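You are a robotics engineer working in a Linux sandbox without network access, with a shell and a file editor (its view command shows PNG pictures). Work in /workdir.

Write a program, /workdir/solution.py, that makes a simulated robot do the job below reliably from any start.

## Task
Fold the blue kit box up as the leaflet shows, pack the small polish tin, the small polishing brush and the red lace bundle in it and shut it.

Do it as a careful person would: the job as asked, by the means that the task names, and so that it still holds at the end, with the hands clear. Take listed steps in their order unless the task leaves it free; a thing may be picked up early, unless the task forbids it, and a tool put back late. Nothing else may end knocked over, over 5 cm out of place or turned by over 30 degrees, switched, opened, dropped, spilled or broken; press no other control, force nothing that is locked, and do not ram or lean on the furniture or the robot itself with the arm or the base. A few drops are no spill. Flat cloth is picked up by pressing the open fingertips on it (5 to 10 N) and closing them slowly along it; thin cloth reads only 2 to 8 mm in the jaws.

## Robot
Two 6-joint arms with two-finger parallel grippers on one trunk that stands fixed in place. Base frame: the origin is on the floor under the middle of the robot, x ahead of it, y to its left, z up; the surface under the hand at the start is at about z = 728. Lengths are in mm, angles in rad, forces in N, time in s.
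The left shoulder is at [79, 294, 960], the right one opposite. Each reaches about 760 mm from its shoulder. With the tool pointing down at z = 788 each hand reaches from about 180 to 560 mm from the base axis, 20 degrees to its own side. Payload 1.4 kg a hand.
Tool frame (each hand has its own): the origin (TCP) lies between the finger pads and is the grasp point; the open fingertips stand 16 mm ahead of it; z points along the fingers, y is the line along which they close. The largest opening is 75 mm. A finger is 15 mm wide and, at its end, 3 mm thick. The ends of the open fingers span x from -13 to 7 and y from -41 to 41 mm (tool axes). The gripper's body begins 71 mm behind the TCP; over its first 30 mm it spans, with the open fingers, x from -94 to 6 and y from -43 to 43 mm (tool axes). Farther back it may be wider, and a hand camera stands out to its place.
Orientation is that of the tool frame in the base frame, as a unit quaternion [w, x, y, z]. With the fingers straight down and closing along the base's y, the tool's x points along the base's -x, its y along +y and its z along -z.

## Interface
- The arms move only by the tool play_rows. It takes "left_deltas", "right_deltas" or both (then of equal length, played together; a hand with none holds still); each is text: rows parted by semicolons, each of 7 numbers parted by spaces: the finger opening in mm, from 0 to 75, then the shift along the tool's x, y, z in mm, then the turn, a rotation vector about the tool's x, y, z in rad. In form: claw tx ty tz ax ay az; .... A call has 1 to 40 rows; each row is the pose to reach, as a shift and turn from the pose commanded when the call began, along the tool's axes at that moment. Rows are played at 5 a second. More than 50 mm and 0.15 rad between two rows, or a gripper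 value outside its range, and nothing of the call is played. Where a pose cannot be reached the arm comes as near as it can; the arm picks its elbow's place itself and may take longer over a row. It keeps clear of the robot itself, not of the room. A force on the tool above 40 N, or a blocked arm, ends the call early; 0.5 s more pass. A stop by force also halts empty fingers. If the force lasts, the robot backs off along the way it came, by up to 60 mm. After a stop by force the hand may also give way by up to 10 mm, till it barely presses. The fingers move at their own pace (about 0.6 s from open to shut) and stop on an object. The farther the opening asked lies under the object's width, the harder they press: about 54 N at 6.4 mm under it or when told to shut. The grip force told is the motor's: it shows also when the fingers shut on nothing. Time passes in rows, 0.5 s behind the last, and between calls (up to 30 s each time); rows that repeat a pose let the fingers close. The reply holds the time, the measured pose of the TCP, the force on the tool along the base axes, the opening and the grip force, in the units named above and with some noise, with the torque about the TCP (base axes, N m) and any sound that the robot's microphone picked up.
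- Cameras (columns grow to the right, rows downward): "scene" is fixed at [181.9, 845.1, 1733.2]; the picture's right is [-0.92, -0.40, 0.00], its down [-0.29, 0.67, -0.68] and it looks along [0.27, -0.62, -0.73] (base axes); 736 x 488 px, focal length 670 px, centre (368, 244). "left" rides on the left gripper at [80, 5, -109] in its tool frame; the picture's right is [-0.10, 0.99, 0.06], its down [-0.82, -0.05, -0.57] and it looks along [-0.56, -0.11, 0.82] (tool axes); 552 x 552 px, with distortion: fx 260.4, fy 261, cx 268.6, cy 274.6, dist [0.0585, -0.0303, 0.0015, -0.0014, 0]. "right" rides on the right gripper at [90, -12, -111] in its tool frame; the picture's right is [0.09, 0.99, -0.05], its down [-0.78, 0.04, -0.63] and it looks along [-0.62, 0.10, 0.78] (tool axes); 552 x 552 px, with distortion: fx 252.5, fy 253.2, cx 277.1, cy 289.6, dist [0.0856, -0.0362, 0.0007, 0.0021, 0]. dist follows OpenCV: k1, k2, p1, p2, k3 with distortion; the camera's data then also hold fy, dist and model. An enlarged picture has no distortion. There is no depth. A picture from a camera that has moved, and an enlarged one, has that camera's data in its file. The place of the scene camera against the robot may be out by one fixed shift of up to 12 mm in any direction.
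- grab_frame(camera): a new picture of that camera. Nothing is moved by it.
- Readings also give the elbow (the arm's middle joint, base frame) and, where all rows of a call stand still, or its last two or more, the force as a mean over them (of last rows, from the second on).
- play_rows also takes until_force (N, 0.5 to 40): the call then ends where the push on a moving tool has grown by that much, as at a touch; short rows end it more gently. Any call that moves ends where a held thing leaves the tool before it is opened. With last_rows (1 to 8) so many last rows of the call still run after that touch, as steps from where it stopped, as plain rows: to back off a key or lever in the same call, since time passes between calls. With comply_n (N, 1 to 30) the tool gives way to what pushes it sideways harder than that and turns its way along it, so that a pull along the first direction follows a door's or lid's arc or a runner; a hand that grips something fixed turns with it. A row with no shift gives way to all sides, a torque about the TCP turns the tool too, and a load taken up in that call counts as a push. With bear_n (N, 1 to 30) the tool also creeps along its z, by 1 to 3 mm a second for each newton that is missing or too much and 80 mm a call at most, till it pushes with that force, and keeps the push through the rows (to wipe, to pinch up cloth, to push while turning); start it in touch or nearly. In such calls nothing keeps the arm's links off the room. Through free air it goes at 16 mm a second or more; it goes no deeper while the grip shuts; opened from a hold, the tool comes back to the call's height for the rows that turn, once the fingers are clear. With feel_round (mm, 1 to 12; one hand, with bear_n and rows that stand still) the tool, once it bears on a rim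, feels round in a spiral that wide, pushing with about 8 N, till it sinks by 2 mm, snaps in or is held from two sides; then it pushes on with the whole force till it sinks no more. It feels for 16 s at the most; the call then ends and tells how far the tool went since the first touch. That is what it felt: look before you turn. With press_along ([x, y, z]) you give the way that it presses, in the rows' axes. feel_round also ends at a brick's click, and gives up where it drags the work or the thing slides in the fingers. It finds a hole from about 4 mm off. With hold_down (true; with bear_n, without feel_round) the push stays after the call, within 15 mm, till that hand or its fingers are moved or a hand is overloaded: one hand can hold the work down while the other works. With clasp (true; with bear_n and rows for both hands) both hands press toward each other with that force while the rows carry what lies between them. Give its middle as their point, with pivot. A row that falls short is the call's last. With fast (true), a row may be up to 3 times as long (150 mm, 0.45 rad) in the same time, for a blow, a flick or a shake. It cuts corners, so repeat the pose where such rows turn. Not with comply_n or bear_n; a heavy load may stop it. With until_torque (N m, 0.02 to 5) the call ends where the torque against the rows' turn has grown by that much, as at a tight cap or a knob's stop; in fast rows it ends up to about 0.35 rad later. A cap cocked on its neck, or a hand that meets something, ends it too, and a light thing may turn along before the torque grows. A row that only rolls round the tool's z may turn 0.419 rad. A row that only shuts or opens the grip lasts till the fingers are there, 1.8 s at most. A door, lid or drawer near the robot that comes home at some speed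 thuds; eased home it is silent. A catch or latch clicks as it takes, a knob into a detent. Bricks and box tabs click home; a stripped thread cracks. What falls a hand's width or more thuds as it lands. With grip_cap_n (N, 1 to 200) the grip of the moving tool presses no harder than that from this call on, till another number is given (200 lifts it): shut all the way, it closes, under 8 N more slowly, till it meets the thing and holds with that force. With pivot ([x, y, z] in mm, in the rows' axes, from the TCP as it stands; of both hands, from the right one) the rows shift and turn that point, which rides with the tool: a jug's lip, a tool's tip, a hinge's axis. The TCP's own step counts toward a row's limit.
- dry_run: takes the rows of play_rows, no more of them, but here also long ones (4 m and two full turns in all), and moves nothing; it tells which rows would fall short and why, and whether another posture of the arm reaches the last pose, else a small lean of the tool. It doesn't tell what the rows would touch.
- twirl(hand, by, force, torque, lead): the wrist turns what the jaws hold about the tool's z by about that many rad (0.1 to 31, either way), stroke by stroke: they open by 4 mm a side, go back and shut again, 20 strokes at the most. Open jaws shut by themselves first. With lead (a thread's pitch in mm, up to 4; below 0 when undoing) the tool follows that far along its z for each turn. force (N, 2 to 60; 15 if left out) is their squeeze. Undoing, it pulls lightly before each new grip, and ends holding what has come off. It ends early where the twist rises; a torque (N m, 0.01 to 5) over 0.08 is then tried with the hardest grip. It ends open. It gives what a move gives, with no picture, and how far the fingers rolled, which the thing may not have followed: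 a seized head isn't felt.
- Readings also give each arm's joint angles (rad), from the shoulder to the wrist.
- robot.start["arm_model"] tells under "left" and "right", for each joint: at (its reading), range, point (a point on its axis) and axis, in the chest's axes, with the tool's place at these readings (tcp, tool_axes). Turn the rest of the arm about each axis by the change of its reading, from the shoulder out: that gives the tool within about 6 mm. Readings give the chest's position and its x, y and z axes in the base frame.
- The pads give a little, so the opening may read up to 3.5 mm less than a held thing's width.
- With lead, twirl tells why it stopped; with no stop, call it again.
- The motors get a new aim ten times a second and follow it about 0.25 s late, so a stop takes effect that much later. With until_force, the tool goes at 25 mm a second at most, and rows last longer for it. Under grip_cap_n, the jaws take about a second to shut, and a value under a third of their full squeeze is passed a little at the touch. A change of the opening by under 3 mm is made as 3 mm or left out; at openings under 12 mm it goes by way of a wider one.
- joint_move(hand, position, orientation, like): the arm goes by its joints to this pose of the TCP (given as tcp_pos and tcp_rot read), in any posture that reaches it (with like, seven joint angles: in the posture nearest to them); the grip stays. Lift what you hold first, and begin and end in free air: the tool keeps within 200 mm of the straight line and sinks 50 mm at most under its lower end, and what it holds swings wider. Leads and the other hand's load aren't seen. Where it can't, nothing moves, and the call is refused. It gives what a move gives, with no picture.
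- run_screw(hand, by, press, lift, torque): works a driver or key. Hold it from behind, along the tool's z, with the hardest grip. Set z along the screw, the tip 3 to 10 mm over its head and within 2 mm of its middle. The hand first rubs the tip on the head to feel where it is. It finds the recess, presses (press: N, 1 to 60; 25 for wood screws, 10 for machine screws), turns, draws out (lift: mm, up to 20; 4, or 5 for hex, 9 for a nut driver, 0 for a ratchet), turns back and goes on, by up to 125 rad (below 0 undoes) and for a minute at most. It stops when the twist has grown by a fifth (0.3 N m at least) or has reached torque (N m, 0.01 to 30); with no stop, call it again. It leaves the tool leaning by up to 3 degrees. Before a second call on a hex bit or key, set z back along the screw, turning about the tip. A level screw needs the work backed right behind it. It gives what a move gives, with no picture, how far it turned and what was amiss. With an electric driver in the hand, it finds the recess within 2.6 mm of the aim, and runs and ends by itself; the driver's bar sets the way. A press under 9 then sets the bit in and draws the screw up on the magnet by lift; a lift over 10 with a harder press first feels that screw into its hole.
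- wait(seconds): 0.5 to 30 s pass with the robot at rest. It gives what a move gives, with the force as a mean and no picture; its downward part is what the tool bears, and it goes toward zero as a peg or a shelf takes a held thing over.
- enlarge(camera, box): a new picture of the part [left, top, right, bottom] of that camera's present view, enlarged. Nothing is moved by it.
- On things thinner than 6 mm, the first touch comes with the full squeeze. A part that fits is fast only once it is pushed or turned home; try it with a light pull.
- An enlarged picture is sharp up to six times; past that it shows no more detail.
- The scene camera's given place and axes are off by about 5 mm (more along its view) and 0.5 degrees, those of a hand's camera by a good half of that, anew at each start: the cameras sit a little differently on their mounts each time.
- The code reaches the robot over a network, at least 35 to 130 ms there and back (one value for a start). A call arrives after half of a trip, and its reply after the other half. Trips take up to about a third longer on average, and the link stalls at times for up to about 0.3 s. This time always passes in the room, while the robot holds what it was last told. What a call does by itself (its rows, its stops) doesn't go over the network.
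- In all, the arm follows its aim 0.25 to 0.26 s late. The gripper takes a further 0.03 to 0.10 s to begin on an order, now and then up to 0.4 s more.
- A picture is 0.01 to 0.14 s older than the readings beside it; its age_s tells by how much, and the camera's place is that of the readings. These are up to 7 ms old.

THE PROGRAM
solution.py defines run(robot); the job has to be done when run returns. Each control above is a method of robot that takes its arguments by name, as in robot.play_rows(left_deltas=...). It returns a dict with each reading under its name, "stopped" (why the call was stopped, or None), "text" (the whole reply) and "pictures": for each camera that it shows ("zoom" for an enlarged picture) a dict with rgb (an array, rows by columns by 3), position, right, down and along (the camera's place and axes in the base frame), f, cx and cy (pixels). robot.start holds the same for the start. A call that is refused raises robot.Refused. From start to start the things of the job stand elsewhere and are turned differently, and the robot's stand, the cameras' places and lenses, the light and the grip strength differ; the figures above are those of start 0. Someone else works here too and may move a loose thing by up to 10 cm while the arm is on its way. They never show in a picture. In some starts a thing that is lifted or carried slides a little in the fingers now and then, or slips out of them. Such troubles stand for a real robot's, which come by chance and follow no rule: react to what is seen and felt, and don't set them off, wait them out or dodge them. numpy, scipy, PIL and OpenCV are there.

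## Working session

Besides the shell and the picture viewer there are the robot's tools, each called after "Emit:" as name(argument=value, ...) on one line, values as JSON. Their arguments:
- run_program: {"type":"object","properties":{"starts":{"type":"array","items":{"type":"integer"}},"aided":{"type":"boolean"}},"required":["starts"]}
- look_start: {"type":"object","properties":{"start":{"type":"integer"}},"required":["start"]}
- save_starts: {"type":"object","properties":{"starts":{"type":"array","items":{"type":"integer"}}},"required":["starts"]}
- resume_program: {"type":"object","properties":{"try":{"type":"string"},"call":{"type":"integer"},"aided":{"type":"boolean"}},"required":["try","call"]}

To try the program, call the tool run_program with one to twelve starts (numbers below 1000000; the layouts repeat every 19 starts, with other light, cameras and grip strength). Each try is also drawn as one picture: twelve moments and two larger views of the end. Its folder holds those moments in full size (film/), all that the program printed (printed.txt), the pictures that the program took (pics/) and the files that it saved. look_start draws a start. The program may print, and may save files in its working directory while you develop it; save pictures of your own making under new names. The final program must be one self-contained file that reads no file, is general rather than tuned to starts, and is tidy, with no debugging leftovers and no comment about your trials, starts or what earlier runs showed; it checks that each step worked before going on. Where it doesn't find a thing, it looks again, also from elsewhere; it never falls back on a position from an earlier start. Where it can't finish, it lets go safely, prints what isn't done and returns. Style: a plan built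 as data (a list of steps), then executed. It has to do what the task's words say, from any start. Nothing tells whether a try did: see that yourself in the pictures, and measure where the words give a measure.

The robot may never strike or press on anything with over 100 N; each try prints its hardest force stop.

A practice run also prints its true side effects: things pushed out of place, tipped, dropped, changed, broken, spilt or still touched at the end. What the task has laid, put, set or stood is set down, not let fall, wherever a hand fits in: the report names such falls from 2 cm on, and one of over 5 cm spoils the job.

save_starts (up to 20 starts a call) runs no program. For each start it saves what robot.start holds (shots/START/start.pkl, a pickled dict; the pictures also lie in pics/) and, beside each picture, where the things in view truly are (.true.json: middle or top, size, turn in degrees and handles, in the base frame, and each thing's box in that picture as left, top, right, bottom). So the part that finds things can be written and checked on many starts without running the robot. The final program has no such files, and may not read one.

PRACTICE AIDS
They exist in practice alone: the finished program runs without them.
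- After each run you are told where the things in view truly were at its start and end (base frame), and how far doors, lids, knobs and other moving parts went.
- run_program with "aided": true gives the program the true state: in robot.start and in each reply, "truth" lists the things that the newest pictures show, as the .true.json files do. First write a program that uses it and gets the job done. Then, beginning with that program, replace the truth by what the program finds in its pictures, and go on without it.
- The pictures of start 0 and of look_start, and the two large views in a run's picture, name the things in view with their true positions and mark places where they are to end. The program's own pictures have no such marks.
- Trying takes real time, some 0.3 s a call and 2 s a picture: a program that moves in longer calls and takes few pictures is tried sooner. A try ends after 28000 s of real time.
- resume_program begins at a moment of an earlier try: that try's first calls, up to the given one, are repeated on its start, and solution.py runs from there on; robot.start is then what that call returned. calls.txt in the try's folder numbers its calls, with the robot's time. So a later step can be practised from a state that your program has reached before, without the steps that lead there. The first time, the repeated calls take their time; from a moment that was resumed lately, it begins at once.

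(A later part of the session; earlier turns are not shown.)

```bash
cd /workdir; ls dev; wc -l dev/*.py
```

```text
core.py
fake.py
flat.py
k.py
kin0.py
last.py
lib0.py
mk.py
mv1.py
old
util.py
vis0.py
x0.py
x1.py
x2.py
  271 dev/core.py
   22 dev/fake.py
   78 dev/flat.py
  205 dev/k.py
   18 dev/kin0.py
    5 dev/last.py
   64 dev/lib0.py
    9 dev/mk.py
   47 dev/mv1.py
   25 dev/util.py
   76 dev/vis0.py
   85 dev/x0.py
  130 dev/x1.py
    9 dev/x2.py
 1044 total
```

```bash
cd /workdir/dev; cat core.py
```

```text
"""Folds a flat mailer box, packs three shoe-care things in it and shuts it."""
from dataclasses import dataclass, field, replace

import cv2
import numpy as np
from scipy.spatial.transform import Rotation

LEFT, RIGHT = HANDS = ('left', 'right')
OTHER = {LEFT: RIGHT, RIGHT: LEFT}
SIDE = {LEFT: 1.0, RIGHT: -1.0}
X, Y, Z = np.eye(3)


class Failed(Exception):
    """A step did not have the effect that it should have."""


# ---------------------------------------------------------------- geometry

def vec(*values):
    return np.array(values, float)


def unit(v):
    return np.asarray(v, float) / np.linalg.norm(v)


def exp(turn):
    return cv2.Rodrigues(np.asarray(turn, float))[0]


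def log(matrix):
    return Rotation.from_matrix(matrix).as_rotvec()


def rot(axis, degrees):
    return exp(unit(axis) * np.radians(degrees))


def wrap(degrees):
    return (degrees + 180) % 360 - 180


def limit(v, size):
    return v * min(1.0, size / (np.linalg.norm(v) + 1e-9))


# -------------------------------------------------------------------- arms

TIP = 16.0                                  # from the TCP to the fingertips
WRIST_TO_TIP = vec(44, 0, 166.3 + TIP)
DOWN = np.diag([-1.0, 1.0, -1.0])
STIFFNESS = vec(80, 80, 80, 10, 10, 10) * 1e3               # N mm / rad
FRICTION = vec([6.5, 21, 10, 13, 10, 11], [5.5, 21, 17, 13, 11, 11]) * 1e-3
JOINT_LOW = vec(-2.0, -1.5, 0.38, -1.5, -1.5, -2.02)
JOINT_HIGH = vec(2.0, 2.0, 3.0, 1.5, 1.5, 2.02)

# What parts the readings from the true pose, and the spread of each part.
OFFSET, LASH, SAG, GAIN, MOUNT, LENS = (slice(i, i + 6) for i in range(0, 36, 6))
ERROR_SPREAD = np.r_[[.03] * 6, [.001] * 6, .002, .002, .002, .015, .015, .02, [.012] * 6,
                     8, 8, 8, .008, .008, .008, 2.5, 2.5, 2.5, .005, .005, .005]
ERROR_MEAN = np.r_[[0] * 6, -.0026, -.001, 0, -.0005, -.001, -.001, [0] * 24]


@dataclass
class Goal:
    """Where the point between the fingertips is to be, and what it is to press with."""
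    tip: np.ndarray
    axes: np.ndarray
    gap: float
    force: np.ndarray = field(default_factory=lambda: np.zeros(3))

    def towards(self, other, share):
        return Goal(self.tip + (other.tip - self.tip) * share,
                    self.axes @ exp(log(self.axes.T @ other.axes) * share), other.gap,
                    self.force + (other.force - self.force) * share)

    def shifted(self, by):
        return replace(self, tip=self.tip + by, force=np.zeros(3))


class Arm:
    """One arm's kinematics, its calibration and what it was last told."""

    def __init__(self, name, reply):
        self.name, self.side = name, SIDE[name]
        self.foot = vec(60, 300 * self.side, 960)
        self.error = ERROR_MEAN.copy()
        self.friction = FRICTION.copy()
        self.sense = np.zeros(6)
        self.read(reply)
        self.command = self.forward(self.joints)
        self.goal = Goal(*self.pose(), float(np.clip(self.gap, 0, 75)))

    def read(self, reply):
        q, s = reply[self.name + '_joint angles'], self.side
        self.joints = vec(-s * q[0], q[1], q[3], q[4], s * (q[5] - np.pi / 2), s * q[6])
        self.gap = reply[self.name + '_opening']

    def chain(self, q):
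        """A point on each joint's axis, the axes, and the pose of the fingertips."""
        swing = exp(Z * q[0])
        shoulder = self.foot + swing @ vec(20, 0, 0)
        elbow = shoulder + swing @ exp(Y * q[1]) @ vec(0, 0, 264)
        cuff = elbow + swing @ exp(Y * (q[1] + q[2] - np.pi / 2)) @ vec(245, 0, 60)
        pitch = swing @ exp(Y * (q[1] + q[2] + q[3] - np.pi))
        wrist = cuff - 74 * pitch[:, 2]
        axes = pitch @ exp(X * q[4]) @ exp(Z * q[5]) @ DOWN
        return (np.array([self.foot, shoulder, elbow, cuff, wrist, wrist]),
                np.array([Z, swing[:, 1], swing[:, 1], swing[:, 1], pitch[:, 0], -axes[:, 2]]),
                wrist + axes @ WRIST_TO_TIP, axes)

    def forward(self, q):
        return self.chain(q)[2:]

    def inverse(self, tip, axes):
        wrist = tip - axes @ WRIST_TO_TIP - self.foot
        swing = np.arctan2(wrist[1], wrist[0])
        back = exp(-Z * swing)
        m = back @ axes @ DOWN
        pitch = np.arctan2(m[0, 2], m[2, 2])
        x, _, z = back @ wrist + exp(Y * pitch) @ vec(0, 0, 74) - vec(20, 0, 0)
        upper, fore = 264, np.hypot(245, 60)
        bend = np.arccos(np.clip((x * x + z * z - upper ** 2 - fore ** 2) / (2 * upper * fore), -1, 1))
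        lift = np.arctan2(x, z) - np.arctan2(fore * np.sin(bend), upper + fore * np.cos(bend))
        elbow = bend + np.arctan2(60, 245)
        return vec(swing, lift, elbow, pitch + np.pi - lift - elbow,
                   -np.arcsin(np.clip(m[1, 2], -1, 1)), np.arctan2(m[1, 0], m[1, 1]))

    def jacobian(self, q):
        points, directions, tip, _ = self.chain(q)
        return np.cross(directions, tip - points).T

    def causes(self, q, sense):
        """What each joint's misreading grows with: nothing, direction, load and angle."""
        p, directions, _, axes = self.chain(q)
        masses = [(1, 1.47, (p[1] + p[2]) / 2), (2, .98, (p[2] + p[3]) / 2), (3, .47, p[4]),
                  (4, .4, p[4]), (5, .7, p[4] + axes @ vec(10, 0, 85))]
        load = sum((np.cross(at - p, -.00981 * kg * Z) * directions).sum(1) * (np.arange(6) <= link)
                   for link, kg, at in masses)
        return np.array([np.ones(6), sense, load, q - vec(-.6 * self.side, .6, 1.6, .5, 0, 0)])

    def misreading(self, q, sense):
        return (self.causes(q, sense) * self.error[:24].reshape(4, 6)).sum(0)

    def pose(self, q=None, sense=None):
        """The true pose of the fingertips at these readings (the latest, if none are given)."""
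        q, sense = (self.joints, self.sense) if q is None else (q, sense)
        tip, axes = self.forward(q + self.misreading(q, sense))
        shift, turn = self.error[MOUNT][:3], exp(self.error[MOUNT][3:])
        return self.foot + shift + turn @ (tip - self.foot), turn @ axes

    def solve(self, goal):
        """The readings at which the fingertips truly are at the goal."""
        shift, turn = self.error[MOUNT][:3], exp(self.error[MOUNT][3:])
        q = self.inverse(self.foot + turn.T @ (goal.tip - self.foot - shift), turn.T @ goal.axes)
        return q - self.misreading(q - self.error[OFFSET], self.sense)

    def reaches(self, goal):
        q = self.solve(goal)
        return bool(np.all((q > JOINT_LOW) & (q < JOINT_HIGH)))

    def orders(self, goals):
        """Poses to command so that the soft, sticking joints follow the goals."""
        last, out = self.solve(self.goal), []
        for goal in goals:
            q = self.solve(goal)
            self.sense = np.clip(self.sense + (q - last) / .002, -1, 1)
            last = q = self.solve(goal)
            lead = (self.friction[0] * (1 + self.sense) - self.friction[1] * (1 - self.sense)) / 2
            out.append((*self.forward(q + lead + goal.force @ self.jacobian(q) / STIFFNESS), goal.gap))
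        return out

    def rows(self, orders):
        origin, axes = self.command[0] - TIP * self.command[1][:, 2], self.command[1]
        return ';'.join(' '.join(f'{v:.5f}' for v in (gap, *(tip - TIP * r[:, 2] - origin) @ axes, *log(axes.T @ r)))
                        for tip, r, gap in orders)

    def learn_friction(self):
        """After a free move: how far each joint came to rest short of its order."""
        short = (self.inverse(*self.command) - self.joints) * self.sense
        for j in np.flatnonzero(np.abs(self.sense) == 1):
            way = int(self.sense[j] < 0)
            self.friction[way, j] += .3 * np.clip(short[j] - self.friction[way, j], -.006, .006)

    def balls(self, goal):
        """Spheres (x, y, z, radius) that cover the hand and the forearm."""
        half = goal.gap / 2
        local = [(-44, 0, -131, 35), (-44, 0, -181, 36), (20, 0, -124, 12), (55, 0, -131, 12), (90, 0, -134, 24)]
        for s in (1, -1):
            local += [(-3, s * (half + 2), -8, 8), (-12, s * (half + 4), -31, 14), (-25, s * (half + 4), -61, 22),
                      (-80, s * (half + 6), -76, 14), (-15, s * 30, -91, 25), (-70, s * 30, -91, 25)]
        local = np.array(local)
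        p, directions = self.chain(self.inverse(goal.tip, goal.axes))[:2]
        links = [p[4] + 60 * directions[4], (p[3] + p[4]) / 2, *np.linspace(p[3], p[2], 7)]
        return np.r_[np.c_[local[:, :3] @ goal.axes.T + goal.tip, local[:, 3]], np.c_[links, [36] * 9]]


def body_clearance(balls):
    """The room between spheres and the plate that the arms stand on."""
    ahead, off = balls[:, 0] - 170, np.maximum(792 - balls[:, 2], balls[:, 2] - 864)
    return (np.hypot(np.maximum(ahead, 0), np.maximum(off, 0)) - balls[:, 3]).min()


def clearance(a, b):
    return (np.linalg.norm(a[:, None, :3] - b[None, :, :3], axis=2) - a[:, None, 3] - b[None, :, 3]).min()


class Rig:
    """Moves both arms in true base-frame coordinates."""

    def __init__(self, robot):
        self.robot = robot
        self.arms = {hand: Arm(hand, robot.start) for hand in HANDS}

    def read(self, reply):
        for arm in self.arms.values():
            arm.read(reply)
        return reply

    def move(self, paths, step=20, turn=.08, hold=1):
        """Takes each hand through its list of goals; the hands keep in step."""
        goals = {hand: [self.arms[hand].goal] for hand in paths}
        for i in range(max(map(len, paths.values()))):
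            legs = {hand: (goals[hand][-1], path[min(i, len(path) - 1)]) for hand, path in paths.items()}
            count = int(max(max(np.linalg.norm(b.tip - a.tip) / step, np.linalg.norm(log(a.axes.T @ b.axes)) / turn,
                                np.linalg.norm(b.force - a.force) / 2) for a, b in legs.values())) + 1
            for hand, (a, b) in legs.items():
                goals[hand] += [a.towards(b, (k + 1) / count) for k in range(count)]
        orders = {}
        for hand, path in goals.items():
            orders[hand] = self.arms[hand].orders(path[1:])
            orders[hand] += orders[hand][-1:] * hold
            self.arms[hand].goal = path[-1]
        self.play(orders)

    def play(self, orders):
        """Sends the orders, cut into rows that are short enough."""
        rows = {hand: [Goal(*self.arms[hand].command, 0)] for hand in orders}
        for row in zip(*orders.values()):
            legs = {hand: (rows[hand][-1], Goal(*order)) for hand, order in zip(orders, row)}
            count = int(max(max(np.linalg.norm(b.tip - a.tip) / 46, np.linalg.norm(log(a.axes.T @ b.axes)) / .145)
                            for a, b in legs.values())) + 1
            for hand, (a, b) in legs.items():
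                rows[hand] += [a.towards(b, (k + 1) / count) for k in range(count)]
        for first in range(1, max(map(len, rows.values())), 40):
            part = {hand: [(g.tip, g.axes, g.gap) for g in rows[hand][first:first + 40]] for hand in rows}
            reply = self.read(self.robot.play_rows(
                **{hand + '_deltas': self.arms[hand].rows(part[hand]) for hand in part}))
            for hand in part:
                self.arms[hand].command = part[hand][-1][:2]
            short = [line for line in reply['text'].split('\n') if 'out of reach' in line]
            if 'left the tool' in (reply['stopped'] or ''):
                print('  >>', reply['stopped'])
                for hand in part:
                    self.arms[hand].command = self.arms[hand].forward(self.arms[hand].joints)
                return self.play({hand: orders[hand][-1:] * 3 for hand in orders})
            if reply['stopped'] or short:
                raise Failed(f'a move was cut short ({reply["stopped"] or short[0]})')

    def push(self, hand, goals, ways, most, settle=2):
        """Follows the goals against a resistance along the ways, with as much force as that takes."""
        arm = self.arms[hand]
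        along, across = 0.0, np.zeros(3)
        for goal, way in [*zip(goals, ways)] + [(goals[-1], ways[-1])] * settle:
            across = limit(across - way * (across @ way), 2)
            self.move({hand: [replace(goal, force=goal.force + along * way + across)]}, step=6)
            j = arm.jacobian(arm.joints)
            more = .6 * np.linalg.solve(j / STIFFNESS @ j.T, goal.tip - arm.pose()[0])
            along = np.clip(along + more @ way, -goal.force @ way - 1, most - goal.force @ way)
            across += more
```

```bash
cd /workdir/dev; cat x0.py; cat x1.py
```

```text
import pickle,base64,time
np.set_printoptions(precision=1, suppress=True, linewidth=200)
HAND0=np.array([[0,-1,0],[-1,0,0],[0,0,-1.]]).T
def aim(lean=0,az=0,spin=0): return rot(Z,az)@rot(Y,lean)@rot(Z,spin-az)@HAND0
class Count:
    def __init__(s,r): s.r=r; s.n=0; s.start=r.start; s.Refused=r.Refused
    def __getattr__(s,k):
        def f(**kw): s.n+=1; return getattr(s.r,k)(**kw)
        return f
class Job:
    def __init__(s,robot):
        s.rig=Rig(robot); s.truth={}; s.note(robot.start); s.views={h:[] for h in HANDS}
    def note(s,r):
        s.seen={t['name'].replace('blue kit box ',''):t for t in r.get('truth') or []}; s.truth.update(s.seen); b=s.truth['blue kit box']
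        if not hasattr(s,'z'): s.z=(b['foot_top_z'][0]+b['foot_top_z'][1]-3+b['centre'][2]-1.5)/3
        ax=[t['axis'] for n,t in s.seen.items() if n=='front wall']
        s.yaw=b['yaw']
        if ax: s.yaw+=wrap(np.degrees(np.arctan2(ax[0][1],ax[0][0]))+180-s.yaw)
        s.c=vec(*b['centre'][:2],s.z); s.B=rot(Z,s.yaw); return r
    def see(s,tag='',cam='scene',zoom=None):
        r=s.note(s.rig.robot.grab_frame(camera=cam) if zoom is None else s.zoom(*zoom)); b=s.truth['blue kit box']
        print(tag,b['centre'],round(s.yaw,1),b.get('tilt'),{k:v['now'] for k,v in s.seen.items() if abs(v.get('now',0))>1})
    def zoom(s,P,w=100):
        u,v=project(s.scene,s.c+s.B@vec(*P)); return s.rig.robot.enlarge(camera='scene',box=[int(max(0,u-w)),int(max(0,v-w*.66)),int(min(736,u+w)),int(min(488,v+w*.66))])
    def M(s,h): return s.B@np.diag([-SIDE[h],1,1])
    def goal(s,h,P,R,gap=0,F=(0,0,0),at=(0,0,0)):
        M=s.M(h); return Goal(s.c+M@(vec(*P)-R@vec(*at)),M@R@np.diag([1,-SIDE[h],1]),gap,M@vec(*F))
    def where(s,h,at=(0,0,0)):
        p,R=s.rig.arms[h].pose(); return s.M(h).T@(p+R@(vec(*at)*[1,-SIDE[h],1])-s.c)
    def rep(s,h,at=(0,0,0),tag=''):
        a=s.rig.arms[h]; print(' ',tag,h[0],s.where(h,at),'lag',s.M(h).T@(a.goal.tip-a.pose()[0]),'F',s.M(h).T@a.goal.force,'gap',a.gap)
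    def calibrate(s):
        s.scene={k:v for k,v in s.rig.robot.start['pictures']['scene'].items() if k!='rgb'}
        for P,R in [((130,0,120),aim(0,0,20)),((130,-40,60),aim(10,0,90)),((90,0,60),aim(45,20,20)),((100,40,100),aim(35,-50,40)),((90,30,50),aim(20,-40,-10))]:
            s.rig.move({h:[s.goal(h,P,R,60)] for h in HANDS},hold=4,step=30,turn=.12)
            for h in HANDS:
                a=s.rig.arms[h]; a.learn_friction(); pic=s.rig.robot.grab_frame(camera=h)['pictures'][h]; p,R_=a.forward(a.joints)
                x,A,n,med=fit_flat(pic,s.c,s.B,p)
                if n>60: s.views[h].append((a.joints,a.sense,p-exp(-x[3:])@x[:3],exp(-x[3:])@R_,np.linalg.inv(np.linalg.inv(A+1e-9*np.eye(6))+np.diag([.3,.3,.3,.002,.002,.002])**2)))
        for h in HANDS:
            a=s.rig.arms[h]
            for it in range(4):
                H=np.diag(ERROR_SPREAD**-2.); G=H@(ERROR_MEAN-a.error); rs=[]
                for q,se,p,R,Wt in s.views[h]:
                    P,A,t,Ra=a.chain(q); J=np.r_[a.jacobian(q),A.T]
                    F=np.concatenate([J*c for c in a.causes(q,se)]+[np.block([[np.eye(3),np.cross(np.eye(3),t-P[0]).T],[np.zeros((3,3)),np.eye(3)]]),np.block([[Ra,np.cross(Ra.T,Ra@[-85,0,126]).T],[np.zeros((3,3)),Ra]])],1)
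                    pp,RR=a.pose(q,se); r=np.r_[p-pp,log(R@RR.T)]-F[:,LENS]@a.error[LENS]; H+=F.T@Wt@F; G+=F.T@Wt@r; rs.append(r@Wt@r)
                a.error=a.error+np.linalg.solve(H,G)
            print('cal',h,np.array(rs),a.friction*1e3); a.goal=Goal(*a.pose(),a.goal.gap)
    def travel(s,goals,top=90):
        paths={}
        for h,g in goals.items():
            a=s.rig.arms[h].goal; up=lambda g:g.shifted(Z*max(0,s.z+top-g.tip[2]))
            paths[h]=[up(a),up(g),g]
        s.rig.move(paths,step=25,turn=.12,hold=2)
def run(robot):
    robot=Count(robot)
    if STATE: j,robot.n,k0=pickle.loads(base64.b64decode(STATE)),*STATE_AT; job=Job.__new__(Job); job.__dict__=j; arms=job.rig; job.rig=Rig.__new__(Rig); job.rig.robot=robot; job.rig.arms={}
    else: job=Job(robot); k0=0; arms={}
    rd=job.rig.read
    def read(r):
        job.now={t['name'][13:]:t.get('now') for t in r['truth']}
        for l in r.get('text','').split('\n'):
            if 'sound' in l.lower() or 'heard' in l.lower(): print('  >>',l)
        return rd(r)
    job.rig.read=read
    od=Arm.orders
    def orders(a,goals):
        o=job.rig.arms[OTHER[a.name]]; B=[a.balls(g) for g in goals]; bc=min(map(body_clearance,B)); tb=min((b[:,2]-b[:,3])[[0,1,2,3,4,8,9,10,14,15,16]].min() for b in B)-job.z
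        bad=[g for g in goals if not a.reaches(g)]
        if bad or bc<5 or tb<20: print('  !!',a.name,'body %.0f table %.0f'%(bc,tb),np.round(a.solve(bad[-1]),2).tolist() if bad else '')
        return od(a,goals)
    Arm.orders=orders
    pl=job.rig.play
    def play(o):
        A=job.rig.arms; c=min(clearance(*[A[h].balls(Goal(*o[h][i]) if h in o else Goal(*A[h].command,A[h].goal.gap)) for h in HANDS]) for i in range(len(next(iter(o.values())))))
        if c<0: print('  !! arms %.0f'%c)
        pl(o)
    job.rig.play=play
    for h,d in arms.items(): a=job.rig.arms[h]=Arm.__new__(Arm); a.__dict__=d; a.goal=Goal(**a.goal)
    for k,(f,*args) in enumerate(PLAN):
        if k<k0: continue
        print('##',k,f.__name__,*args); f(job,*args)
        pickle.dump((dict(job.__dict__,rig={h:dict(a.__dict__,goal=a.goal.__dict__) for h,a in job.rig.arms.items()}),robot.n),open(f'ck{k+1}.pkl','wb'))
def hold(s,h,P,R,N=20,gap=20):
    s.rig.move({h:[s.goal(h,(*P,3),R,gap),s.goal(h,(*P,3),R,gap,(0,0,-N))]},step=6)
def unhold(s,h):
    a=s.rig.arms[h]; s.rig.move({h:[a.goal.shifted(0*Z),a.goal.shifted(15*Z)]},step=6)
def sweep(s,h,o,axis,u0,angles,r,R,gap,at,F,most,settle=2):
    G=[];Wy=[]
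    for a in angles:
        u=rot(axis,a)@u0; n=np.cross(axis,u); G.append(s.goal(h,vec(*o)+r*u-1.5*n,R(a) if callable(R) else R,gap,n*(F(a) if callable(F) else F),at(n) if callable(at) else at)); Wy.append(s.M(h)@n)
    s.rig.push(h,G,Wy,most,settle)
def lift_side(s,h,N=10):
    o=OTHER[h]; RH=aim(25,0,90); at=(0,1.5,0)
    s.travel({o:s.goal(o,(30,0,20),RH,20),h:s.goal(h,(150,0,25),aim(0,0,0),0)})
    hold(s,o,(30,0),RH,28)
    def arc(a,F,Ft,r=45):
        u=rot(-Y,a)@X; n=np.cross(-Y,u); return s.goal(h,vec(96.5,0,1.5)+(r-.35*F)*u-1.5*n,aim(-a*.5,0,0),0,-F*u+Ft*n,at)
    s.rig.move({h:[arc(0,0,0,52),arc(0,0,-1,50)]},step=5)
    s.rig.move({h:[arc(0,2,-1),arc(0,4,-1.5)]},step=4); s.rig.move({h:[arc(0,N,-4)]},step=4); print(s.where(h,at),end=' ')
    for a in range(0,45,6):
        s.rig.move({h:[arc(a,N,min(a*.24,4.9))]},step=5,hold=0); e=s.now.get(h+' side',-1); d=rot(Y,e)@(s.where(h,at)-[96.5,0,1.5]); print('%.0f:%.1f/%.1f'%(e,45-d[0],d[2]+1.5),end=' ')
        if d[0]<35: break
    else: s.rig.move({h:[arc(30,N*.7,2.5),arc(18,2,0),arc(18,0,0,55)]},step=5)
    s.see('rel',h)
def side(s,h):
    R=aim(45,0,0); at=(0,-15,0); gap=30
    s.rig.move({h:[s.goal(h,(150,0,40),aim(20,0,0),gap,at=at),s.goal(h,(150,0,8),R,gap,at=at)]},turn=.12)
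    s.rig.move({h:[s.goal(h,(148,0,2),R,gap,(0,0,-.5),at),s.goal(h,(130,0,2),R,gap,(-1,0,-.5),at)]},step=5); s.rep(h,at,s.now.get(h+' side'))
    sweep(s,h,(96.5,0,1.5),-Y,X,(12,30,50,70,90),33,R,gap,at,5,14,0); s.rep(h,at,s.now.get(h+' side'))
    s.rig.move({h:[s.goal(h,(112,0,32),R,gap,(-1,0,0),at),s.goal(h,(128,0,22),R,gap,at=at),s.goal(h,(150,0,25),R,gap,at=at),s.goal(h,(145,0,18),R,0),s.goal(h,(130,0,18),R,0)]},step=8)
    R=lambda a:aim(np.clip(170-a,15,45),0,0)
    sweep(s,h,(96.5,0,1.5),-Y,X,[45,70,90,110,128,138,149],36,R,0,(0,1.5,0),lambda a:a/35 if a<130 else 9,12,4); s.rig.read(s.rig.robot.wait(seconds=5)); s.rep(h,tag=s.now.get(h+' side'))
    s.rig.move({h:[s.goal(h,vec(96.5,0,1.5)+38*rot(-Y,b)@X,R(b)) for b in range(136,60,-12)]},step=5); s.see('rel',h)
    unhold(s,OTHER[h])
def lead(R,n,d):
    V=np.array([(x,y*(1.5+.2*e),-e) for e in(0,d) for x in(4,-4-.7*e) for y in(1,-1)]); v=V@R.T; k=(v@n).max()
    return R.T@(k*n)
def ears(s,h):
    o=OTHER[h]; RH=aim(22,0,10); P=(55,0)
    for e,end in((-1,'front'),(1,'back')):
        R=lambda a:aim(np.interp(a,(50,110),(30,12)),0,np.clip(90+e*(a-90),10,100 if e>0 else 140))
        g={h:s.goal(h,(125,e*106,12),R(0))}
        if e<0: g[o]=s.goal(o,(*P,20),RH,0)
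        s.travel(g,70)
        if e<0: hold(s,o,P,RH,20,0)
        arc=lambda a,r,z,F=1,b=None:s.goal(h,vec(96.5,63.2*e,z)+r*rot(Z*e,a)@Y*e,R(b or a),0,F*rot(Z*e,a)@-X)
        for A in [(-15,45,12),(10,45,12),(35,45,12)],[(55,43,14)],[(75,40,18)],[(95,37,22)],[(115,37,22),(136,38,20)]:
            s.rig.move({h:[arc(*a) for a in A]},step=6); s.rep(h,tag=(s.now.get(f'{h} {end} ear'),s.now.get(f'{h} side')))
        s.rig.read(s.rig.robot.wait(seconds=3))
        s.rig.move({h:[arc(b,42,20,0,136) for b in(115,90,70,50)]},step=8); s.see('rel',h)
    unhold(s,o)
def tip(s,e,lean,by):
    P=vec(98,-20 if e<0 else -12,20); R=aim(lean,-90*e,0); o=vec(0,66.5*e,1.5); name='front wall' if e<0 else 'back wall'
    s.travel({h:s.goal(h,P-45*R[:,2],R,36) for h in HANDS})
    s.rig.move({h:[s.goal(h,P,R,36)] for h in HANDS},step=10); s.rig.move({h:[s.goal(h,P,R,0)] for h in HANDS},hold=3); s.rep(LEFT); s.rep(RIGHT)
    arc=lambda h,a:s.goal(h,o+rot(X,-e*a)@(P-o),rot(X,-e*a)@R,0,(0,0,-min(a/8,3)))
    for A in (10,20),(30,),(40,by):
        s.rig.move({h:[arc(h,a) for a in A] for h in HANDS}); s.rep(RIGHT,tag=(a:=A[-1],s.now.get(name)))
    s.rig.read(s.rig.robot.wait(seconds=3)); print([(t['name'][13:],t.get('now',t.get('tilt'))) for t in s.rig.robot.grab_frame(camera='scene')['truth']])
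    s.rig.move({h:[arc(h,a).shifted(0*Z) for a in np.linspace(by,0,7)] for h in HANDS})
    s.rig.move({h:[s.goal(h,P,R,30)] for h in HANDS},hold=3); s.rig.move({h:[s.goal(h,P-50*R[:,2],R,30)] for h in HANDS}); s.see('rel',RIGHT); s.see('rel',LEFT)
def ang(s,*names): return [s.now.get(n) for n in names]
FW=('front wall','wall top','inner wall','right front ear','left front ear','right side','left side')
def roll(s,h):
    o=OTHER[h]; RH=aim(28,0,20); P=(45,15); R=aim(18,0,90); x=25; u=lambda a:vec(0,-np.cos(np.radians(a)),np.sin(np.radians(a))); H=vec(x,-66.5,1.5)
    s.travel({o:s.goal(o,(*P,20),RH,0),h:s.goal(h,(x,-166,20),R,0)},70)
    hold(s,o,P,RH,28,0)
    for A in (22,35,50),(65,80),(95,):
        s.rig.push(h,[s.goal(h,H+93*u(a)+[0,-4,-14],R,0,3*u(a+90)) for a in A],[s.M(h)@u(a+90) for a in A],7,0); s.rep(h,tag=ang(s,*FW))
    def pt(t,rho=31):
        b=min(90,.6*t); return H+45*Z+7*u(90+b)+rho*u(90+t)-2.5*u(180+t)
    for t in range(30,166,15):
        gap=0 if t<40 else min(56,pt(t)[1]+84)
        s.rig.push(h,[s.goal(h,pt(t)-[0,gap/2,0],R,gap,7*u(180+t))],[s.M(h)@u(180+t)],16,0); s.rep(h,(0,-gap/2,0),tag=(t,ang(s,*FW)))
    s.see('',h)
def squeeze(s,h):
    R=aim(18,0,90); x=25; o=OTHER[h]; RH=aim(28,0,20)
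    for gap in 5,8:
        s.rig.move({h:[s.goal(h,(x,-63,16),R,gap)]},hold=5); s.rep(h,tag=ang(s,*FW))
        if gap==5: unhold(s,o); s.travel({o:s.goal(o,(55,-60,55),RH,0)},65)
    for F in 0,5,10,15,20,25,30:
        s.rig.move({o:[s.goal(o,(55,-60,48),RH,0,(0,0,-F))]},hold=2); s.rep(o,tag=ang(s,*FW)+[s.rig.arms[h].gap])
    print(s.rig.robot.wait(seconds=1)['text'])
    s.rig.move({h:[s.goal(h,(x,-63,16),R,40)]},hold=3); s.rep(h,tag=ang(s,*FW)); unhold(s,o); s.rep(h,tag=ang(s,*FW)); s.rig.move({h:[s.goal(h,(x,-63,70),R,40)]},hold=3); s.rep(h,tag=ang(s,*FW)); s.see('rel',h)
LD=('back wall','lid','right lid wing','left lid wing','lid flap')
def lidgoal(s,h,beta,lid,P,R,gap=0,F=(0,0,0),at=(0,0,0),Fw=(0,0,0)):
    H=vec(0,66.5,1.5)+45*rot(X,beta)@Y; L=rot(X,beta+lid-90)
    return s.goal(h,H+L@vec(*P),L@R,gap,L@vec(*F)+Fw,at)
def back(s,h):
    o=OTHER[h]; RH=aim(28,-40,70); P=(30,-22); gap=40; at=(0,-20,0); r=108; x=110
    R=lambda a:rot(Z,np.interp(a,(20,80),(-20,0)))@aim(55,0,np.interp(a,(20,90),(10,90)))
    arc=lambda a,x,F=0:s.goal(h,vec(x,66.5,1.5)+rot(X,a)@vec(0,r,-1.5),R(a),gap,F*rot(X,a)@Z,at)
    s.travel({o:s.goal(o,(*P,20),RH,0),h:arc(10,150)},90)
    hold(s,o,P,RH,28,0); s.rig.move({h:[arc(10,x)]},step=10)
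    for A in (22,35),(50,65),(80,92):
        s.rig.move({h:[arc(a,x,2.5) for a in A]}); s.rep(h,at,ang(s,*LD))
    s.rig.read(s.rig.robot.wait(seconds=2))
    s.rig.move({h:[lidgoal(s,h,90,0,(x,0,63),R(90),0,(0,-1,0))]},hold=4); s.rep(h,tag=ang(s,*LD))
    unhold(s,o); s.rig.move({o:[s.goal(o,(70,-20,80),RH,gap),s.goal(o,(160,0,110),R(90),gap),lidgoal(s,o,90,0,(160,0,80),R(90),gap),lidgoal(s,o,90,0,(x,0,63),R(90),gap)]})
    s.rig.move({o:[lidgoal(s,o,90,0,(x,0,63),R(90),0)]},hold=4); s.rep(o,tag=ang(s,*LD))
    for b,l in (70,30),(60,50),(60,66):
        s.rig.move({k:[lidgoal(s,k,b,l,(x,0,63),R(90),0,Fw=(0,0,-4))] for k in HANDS}); s.rep(o,tag=ang(s,*LD))
    s.rig.read(s.rig.robot.wait(seconds=2))
    s.rig.move({k:[lidgoal(s,k,55,35,(x,0,63),R(90),0)] for k in HANDS}); s.rep(o,tag=ang(s,*LD)); s.see('',zoom=((0,60,60),110))
def sync(s,h):
    a=s.rig.arms[h]; print('before',(a.inverse(*a.command)-a.joints)*1e3,a.sense); p,R=a.command
    r=s.rig.read(s.rig.robot.joint_move(hand=h,position=(p-TIP*R[:,2]).tolist(),orientation=np.roll(Rotation.from_matrix(R).as_quat(),1).tolist()))
    print('after',(a.inverse(*a.command)-a.joints)*1e3,r['stopped'],[l for l in r['text'].split('\n') if not l.startswith(('left_','right_','chest'))])
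BL=(48,38)
def squash(s,h,w,F=3):
    d=np.interp(w,(90,130),(24,29)); P=vec(92.3,0,72)+rot(Z,-w)@vec(d,1.5,0); gap=50 if w<100 else 2-P[1]
    return lidgoal(s,h,*BL,P+[0,gap/2,0],aim(65,0,90),gap,(-F*np.sin(np.radians(w)),0,0))
def wg(s,h,w,gap=0,d=17.7): return lidgoal(s,h,*BL,vec(92.3,0,63+(d-17.7)*.7)+d*rot(Z,-w)@X,rot(Z,-w)@aim(55,0,90),gap)
def fg(s,h,f=0,gap=0,out=0):
    R=rot(X,f)@aim(40,0,90); return lidgoal(s,h,*BL,vec(45,0,123)+14*rot(X,f)@Z-out*R[:,2],R,gap)
def wings(s):
    for W in [(20,0),(40,0),(60,0),(80,0),(100,0),(125,0)],[(110,20),(90,40),(75,60),(68,80),(63,100),(60,125)]:
        s.rig.move({h:[wg(s,h,w[h==LEFT]) for w in W] for h in HANDS},hold=10); s.rep(RIGHT,tag=ang(s,*LD))
    s.rig.move({h:[wg(s,h,w[h==LEFT]) for w in ((66,110),(68,90),(68,68))] for h in HANDS})
    h=LEFT; s.rig.move({h:[wg(s,h,68,16)]},hold=3); s.rig.move({h:[wg(s,h,68,16,60),lidgoal(s,h,*BL,(140,-20,170),aim(45,-20,70),40)]})
def takeflap(s,h):
    s.rig.move({h:[fg(s,h,0,40,60),fg(s,h,0,40)]}); s.rig.move({h:[fg(s,h)]},hold=4); s.rep(h,tag=ang(s,*LD))
def pinch(s,h):
    R=aim(65,0,90)
    if h==RIGHT: s.rig.move({h:[wg(s,h,68,16)]},hold=3); s.rig.move({h:[wg(s,h,68,16,55),lidgoal(s,h,*BL,(135,-30,85),aim(60,-30,60),30)]})
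    else: s.rig.move({h:[fg(s,h,0,30)]},hold=3); s.rig.move({h:[fg(s,h,0,30,60),lidgoal(s,h,*BL,(150,0,150),R,50)]})
    s.rig.move({h:[lidgoal(s,h,*BL,(125,0,75),R,50)]},hold=3)
    for w in 60,75,90,105,120,135,148:
        s.rig.move({h:[squash(s,h,w,min(3,(w-60)/15))]},step=5,hold=2); s.rep(h,tag=(w,ang(s,*LD)))
    s.rig.move({h:[lidgoal(s,h,*BL,(52,-7,72),R,16)]},step=5,hold=15); s.rep(h,tag=ang(s,*LD))
    s.rig.move({h:[lidgoal(s,h,*BL,(60,-18,72),R,60),lidgoal(s,h,*BL,(130,-18,90),R,60),lidgoal(s,h,*BL,(150,0,170),R,50)]},step=8,hold=3); s.see('',h)
PLAN=[(Job.calibrate,),(lift_side,RIGHT),(side,RIGHT),(lift_side,LEFT),(side,LEFT),(ears,RIGHT),(ears,LEFT),(tip,-1,17,48),(roll,RIGHT),(squeeze,RIGHT),(tip,1,37,46),(back,RIGHT),(wings,),(takeflap,LEFT),(pinch,RIGHT),(takeflap,RIGHT),(pinch,LEFT)]
```

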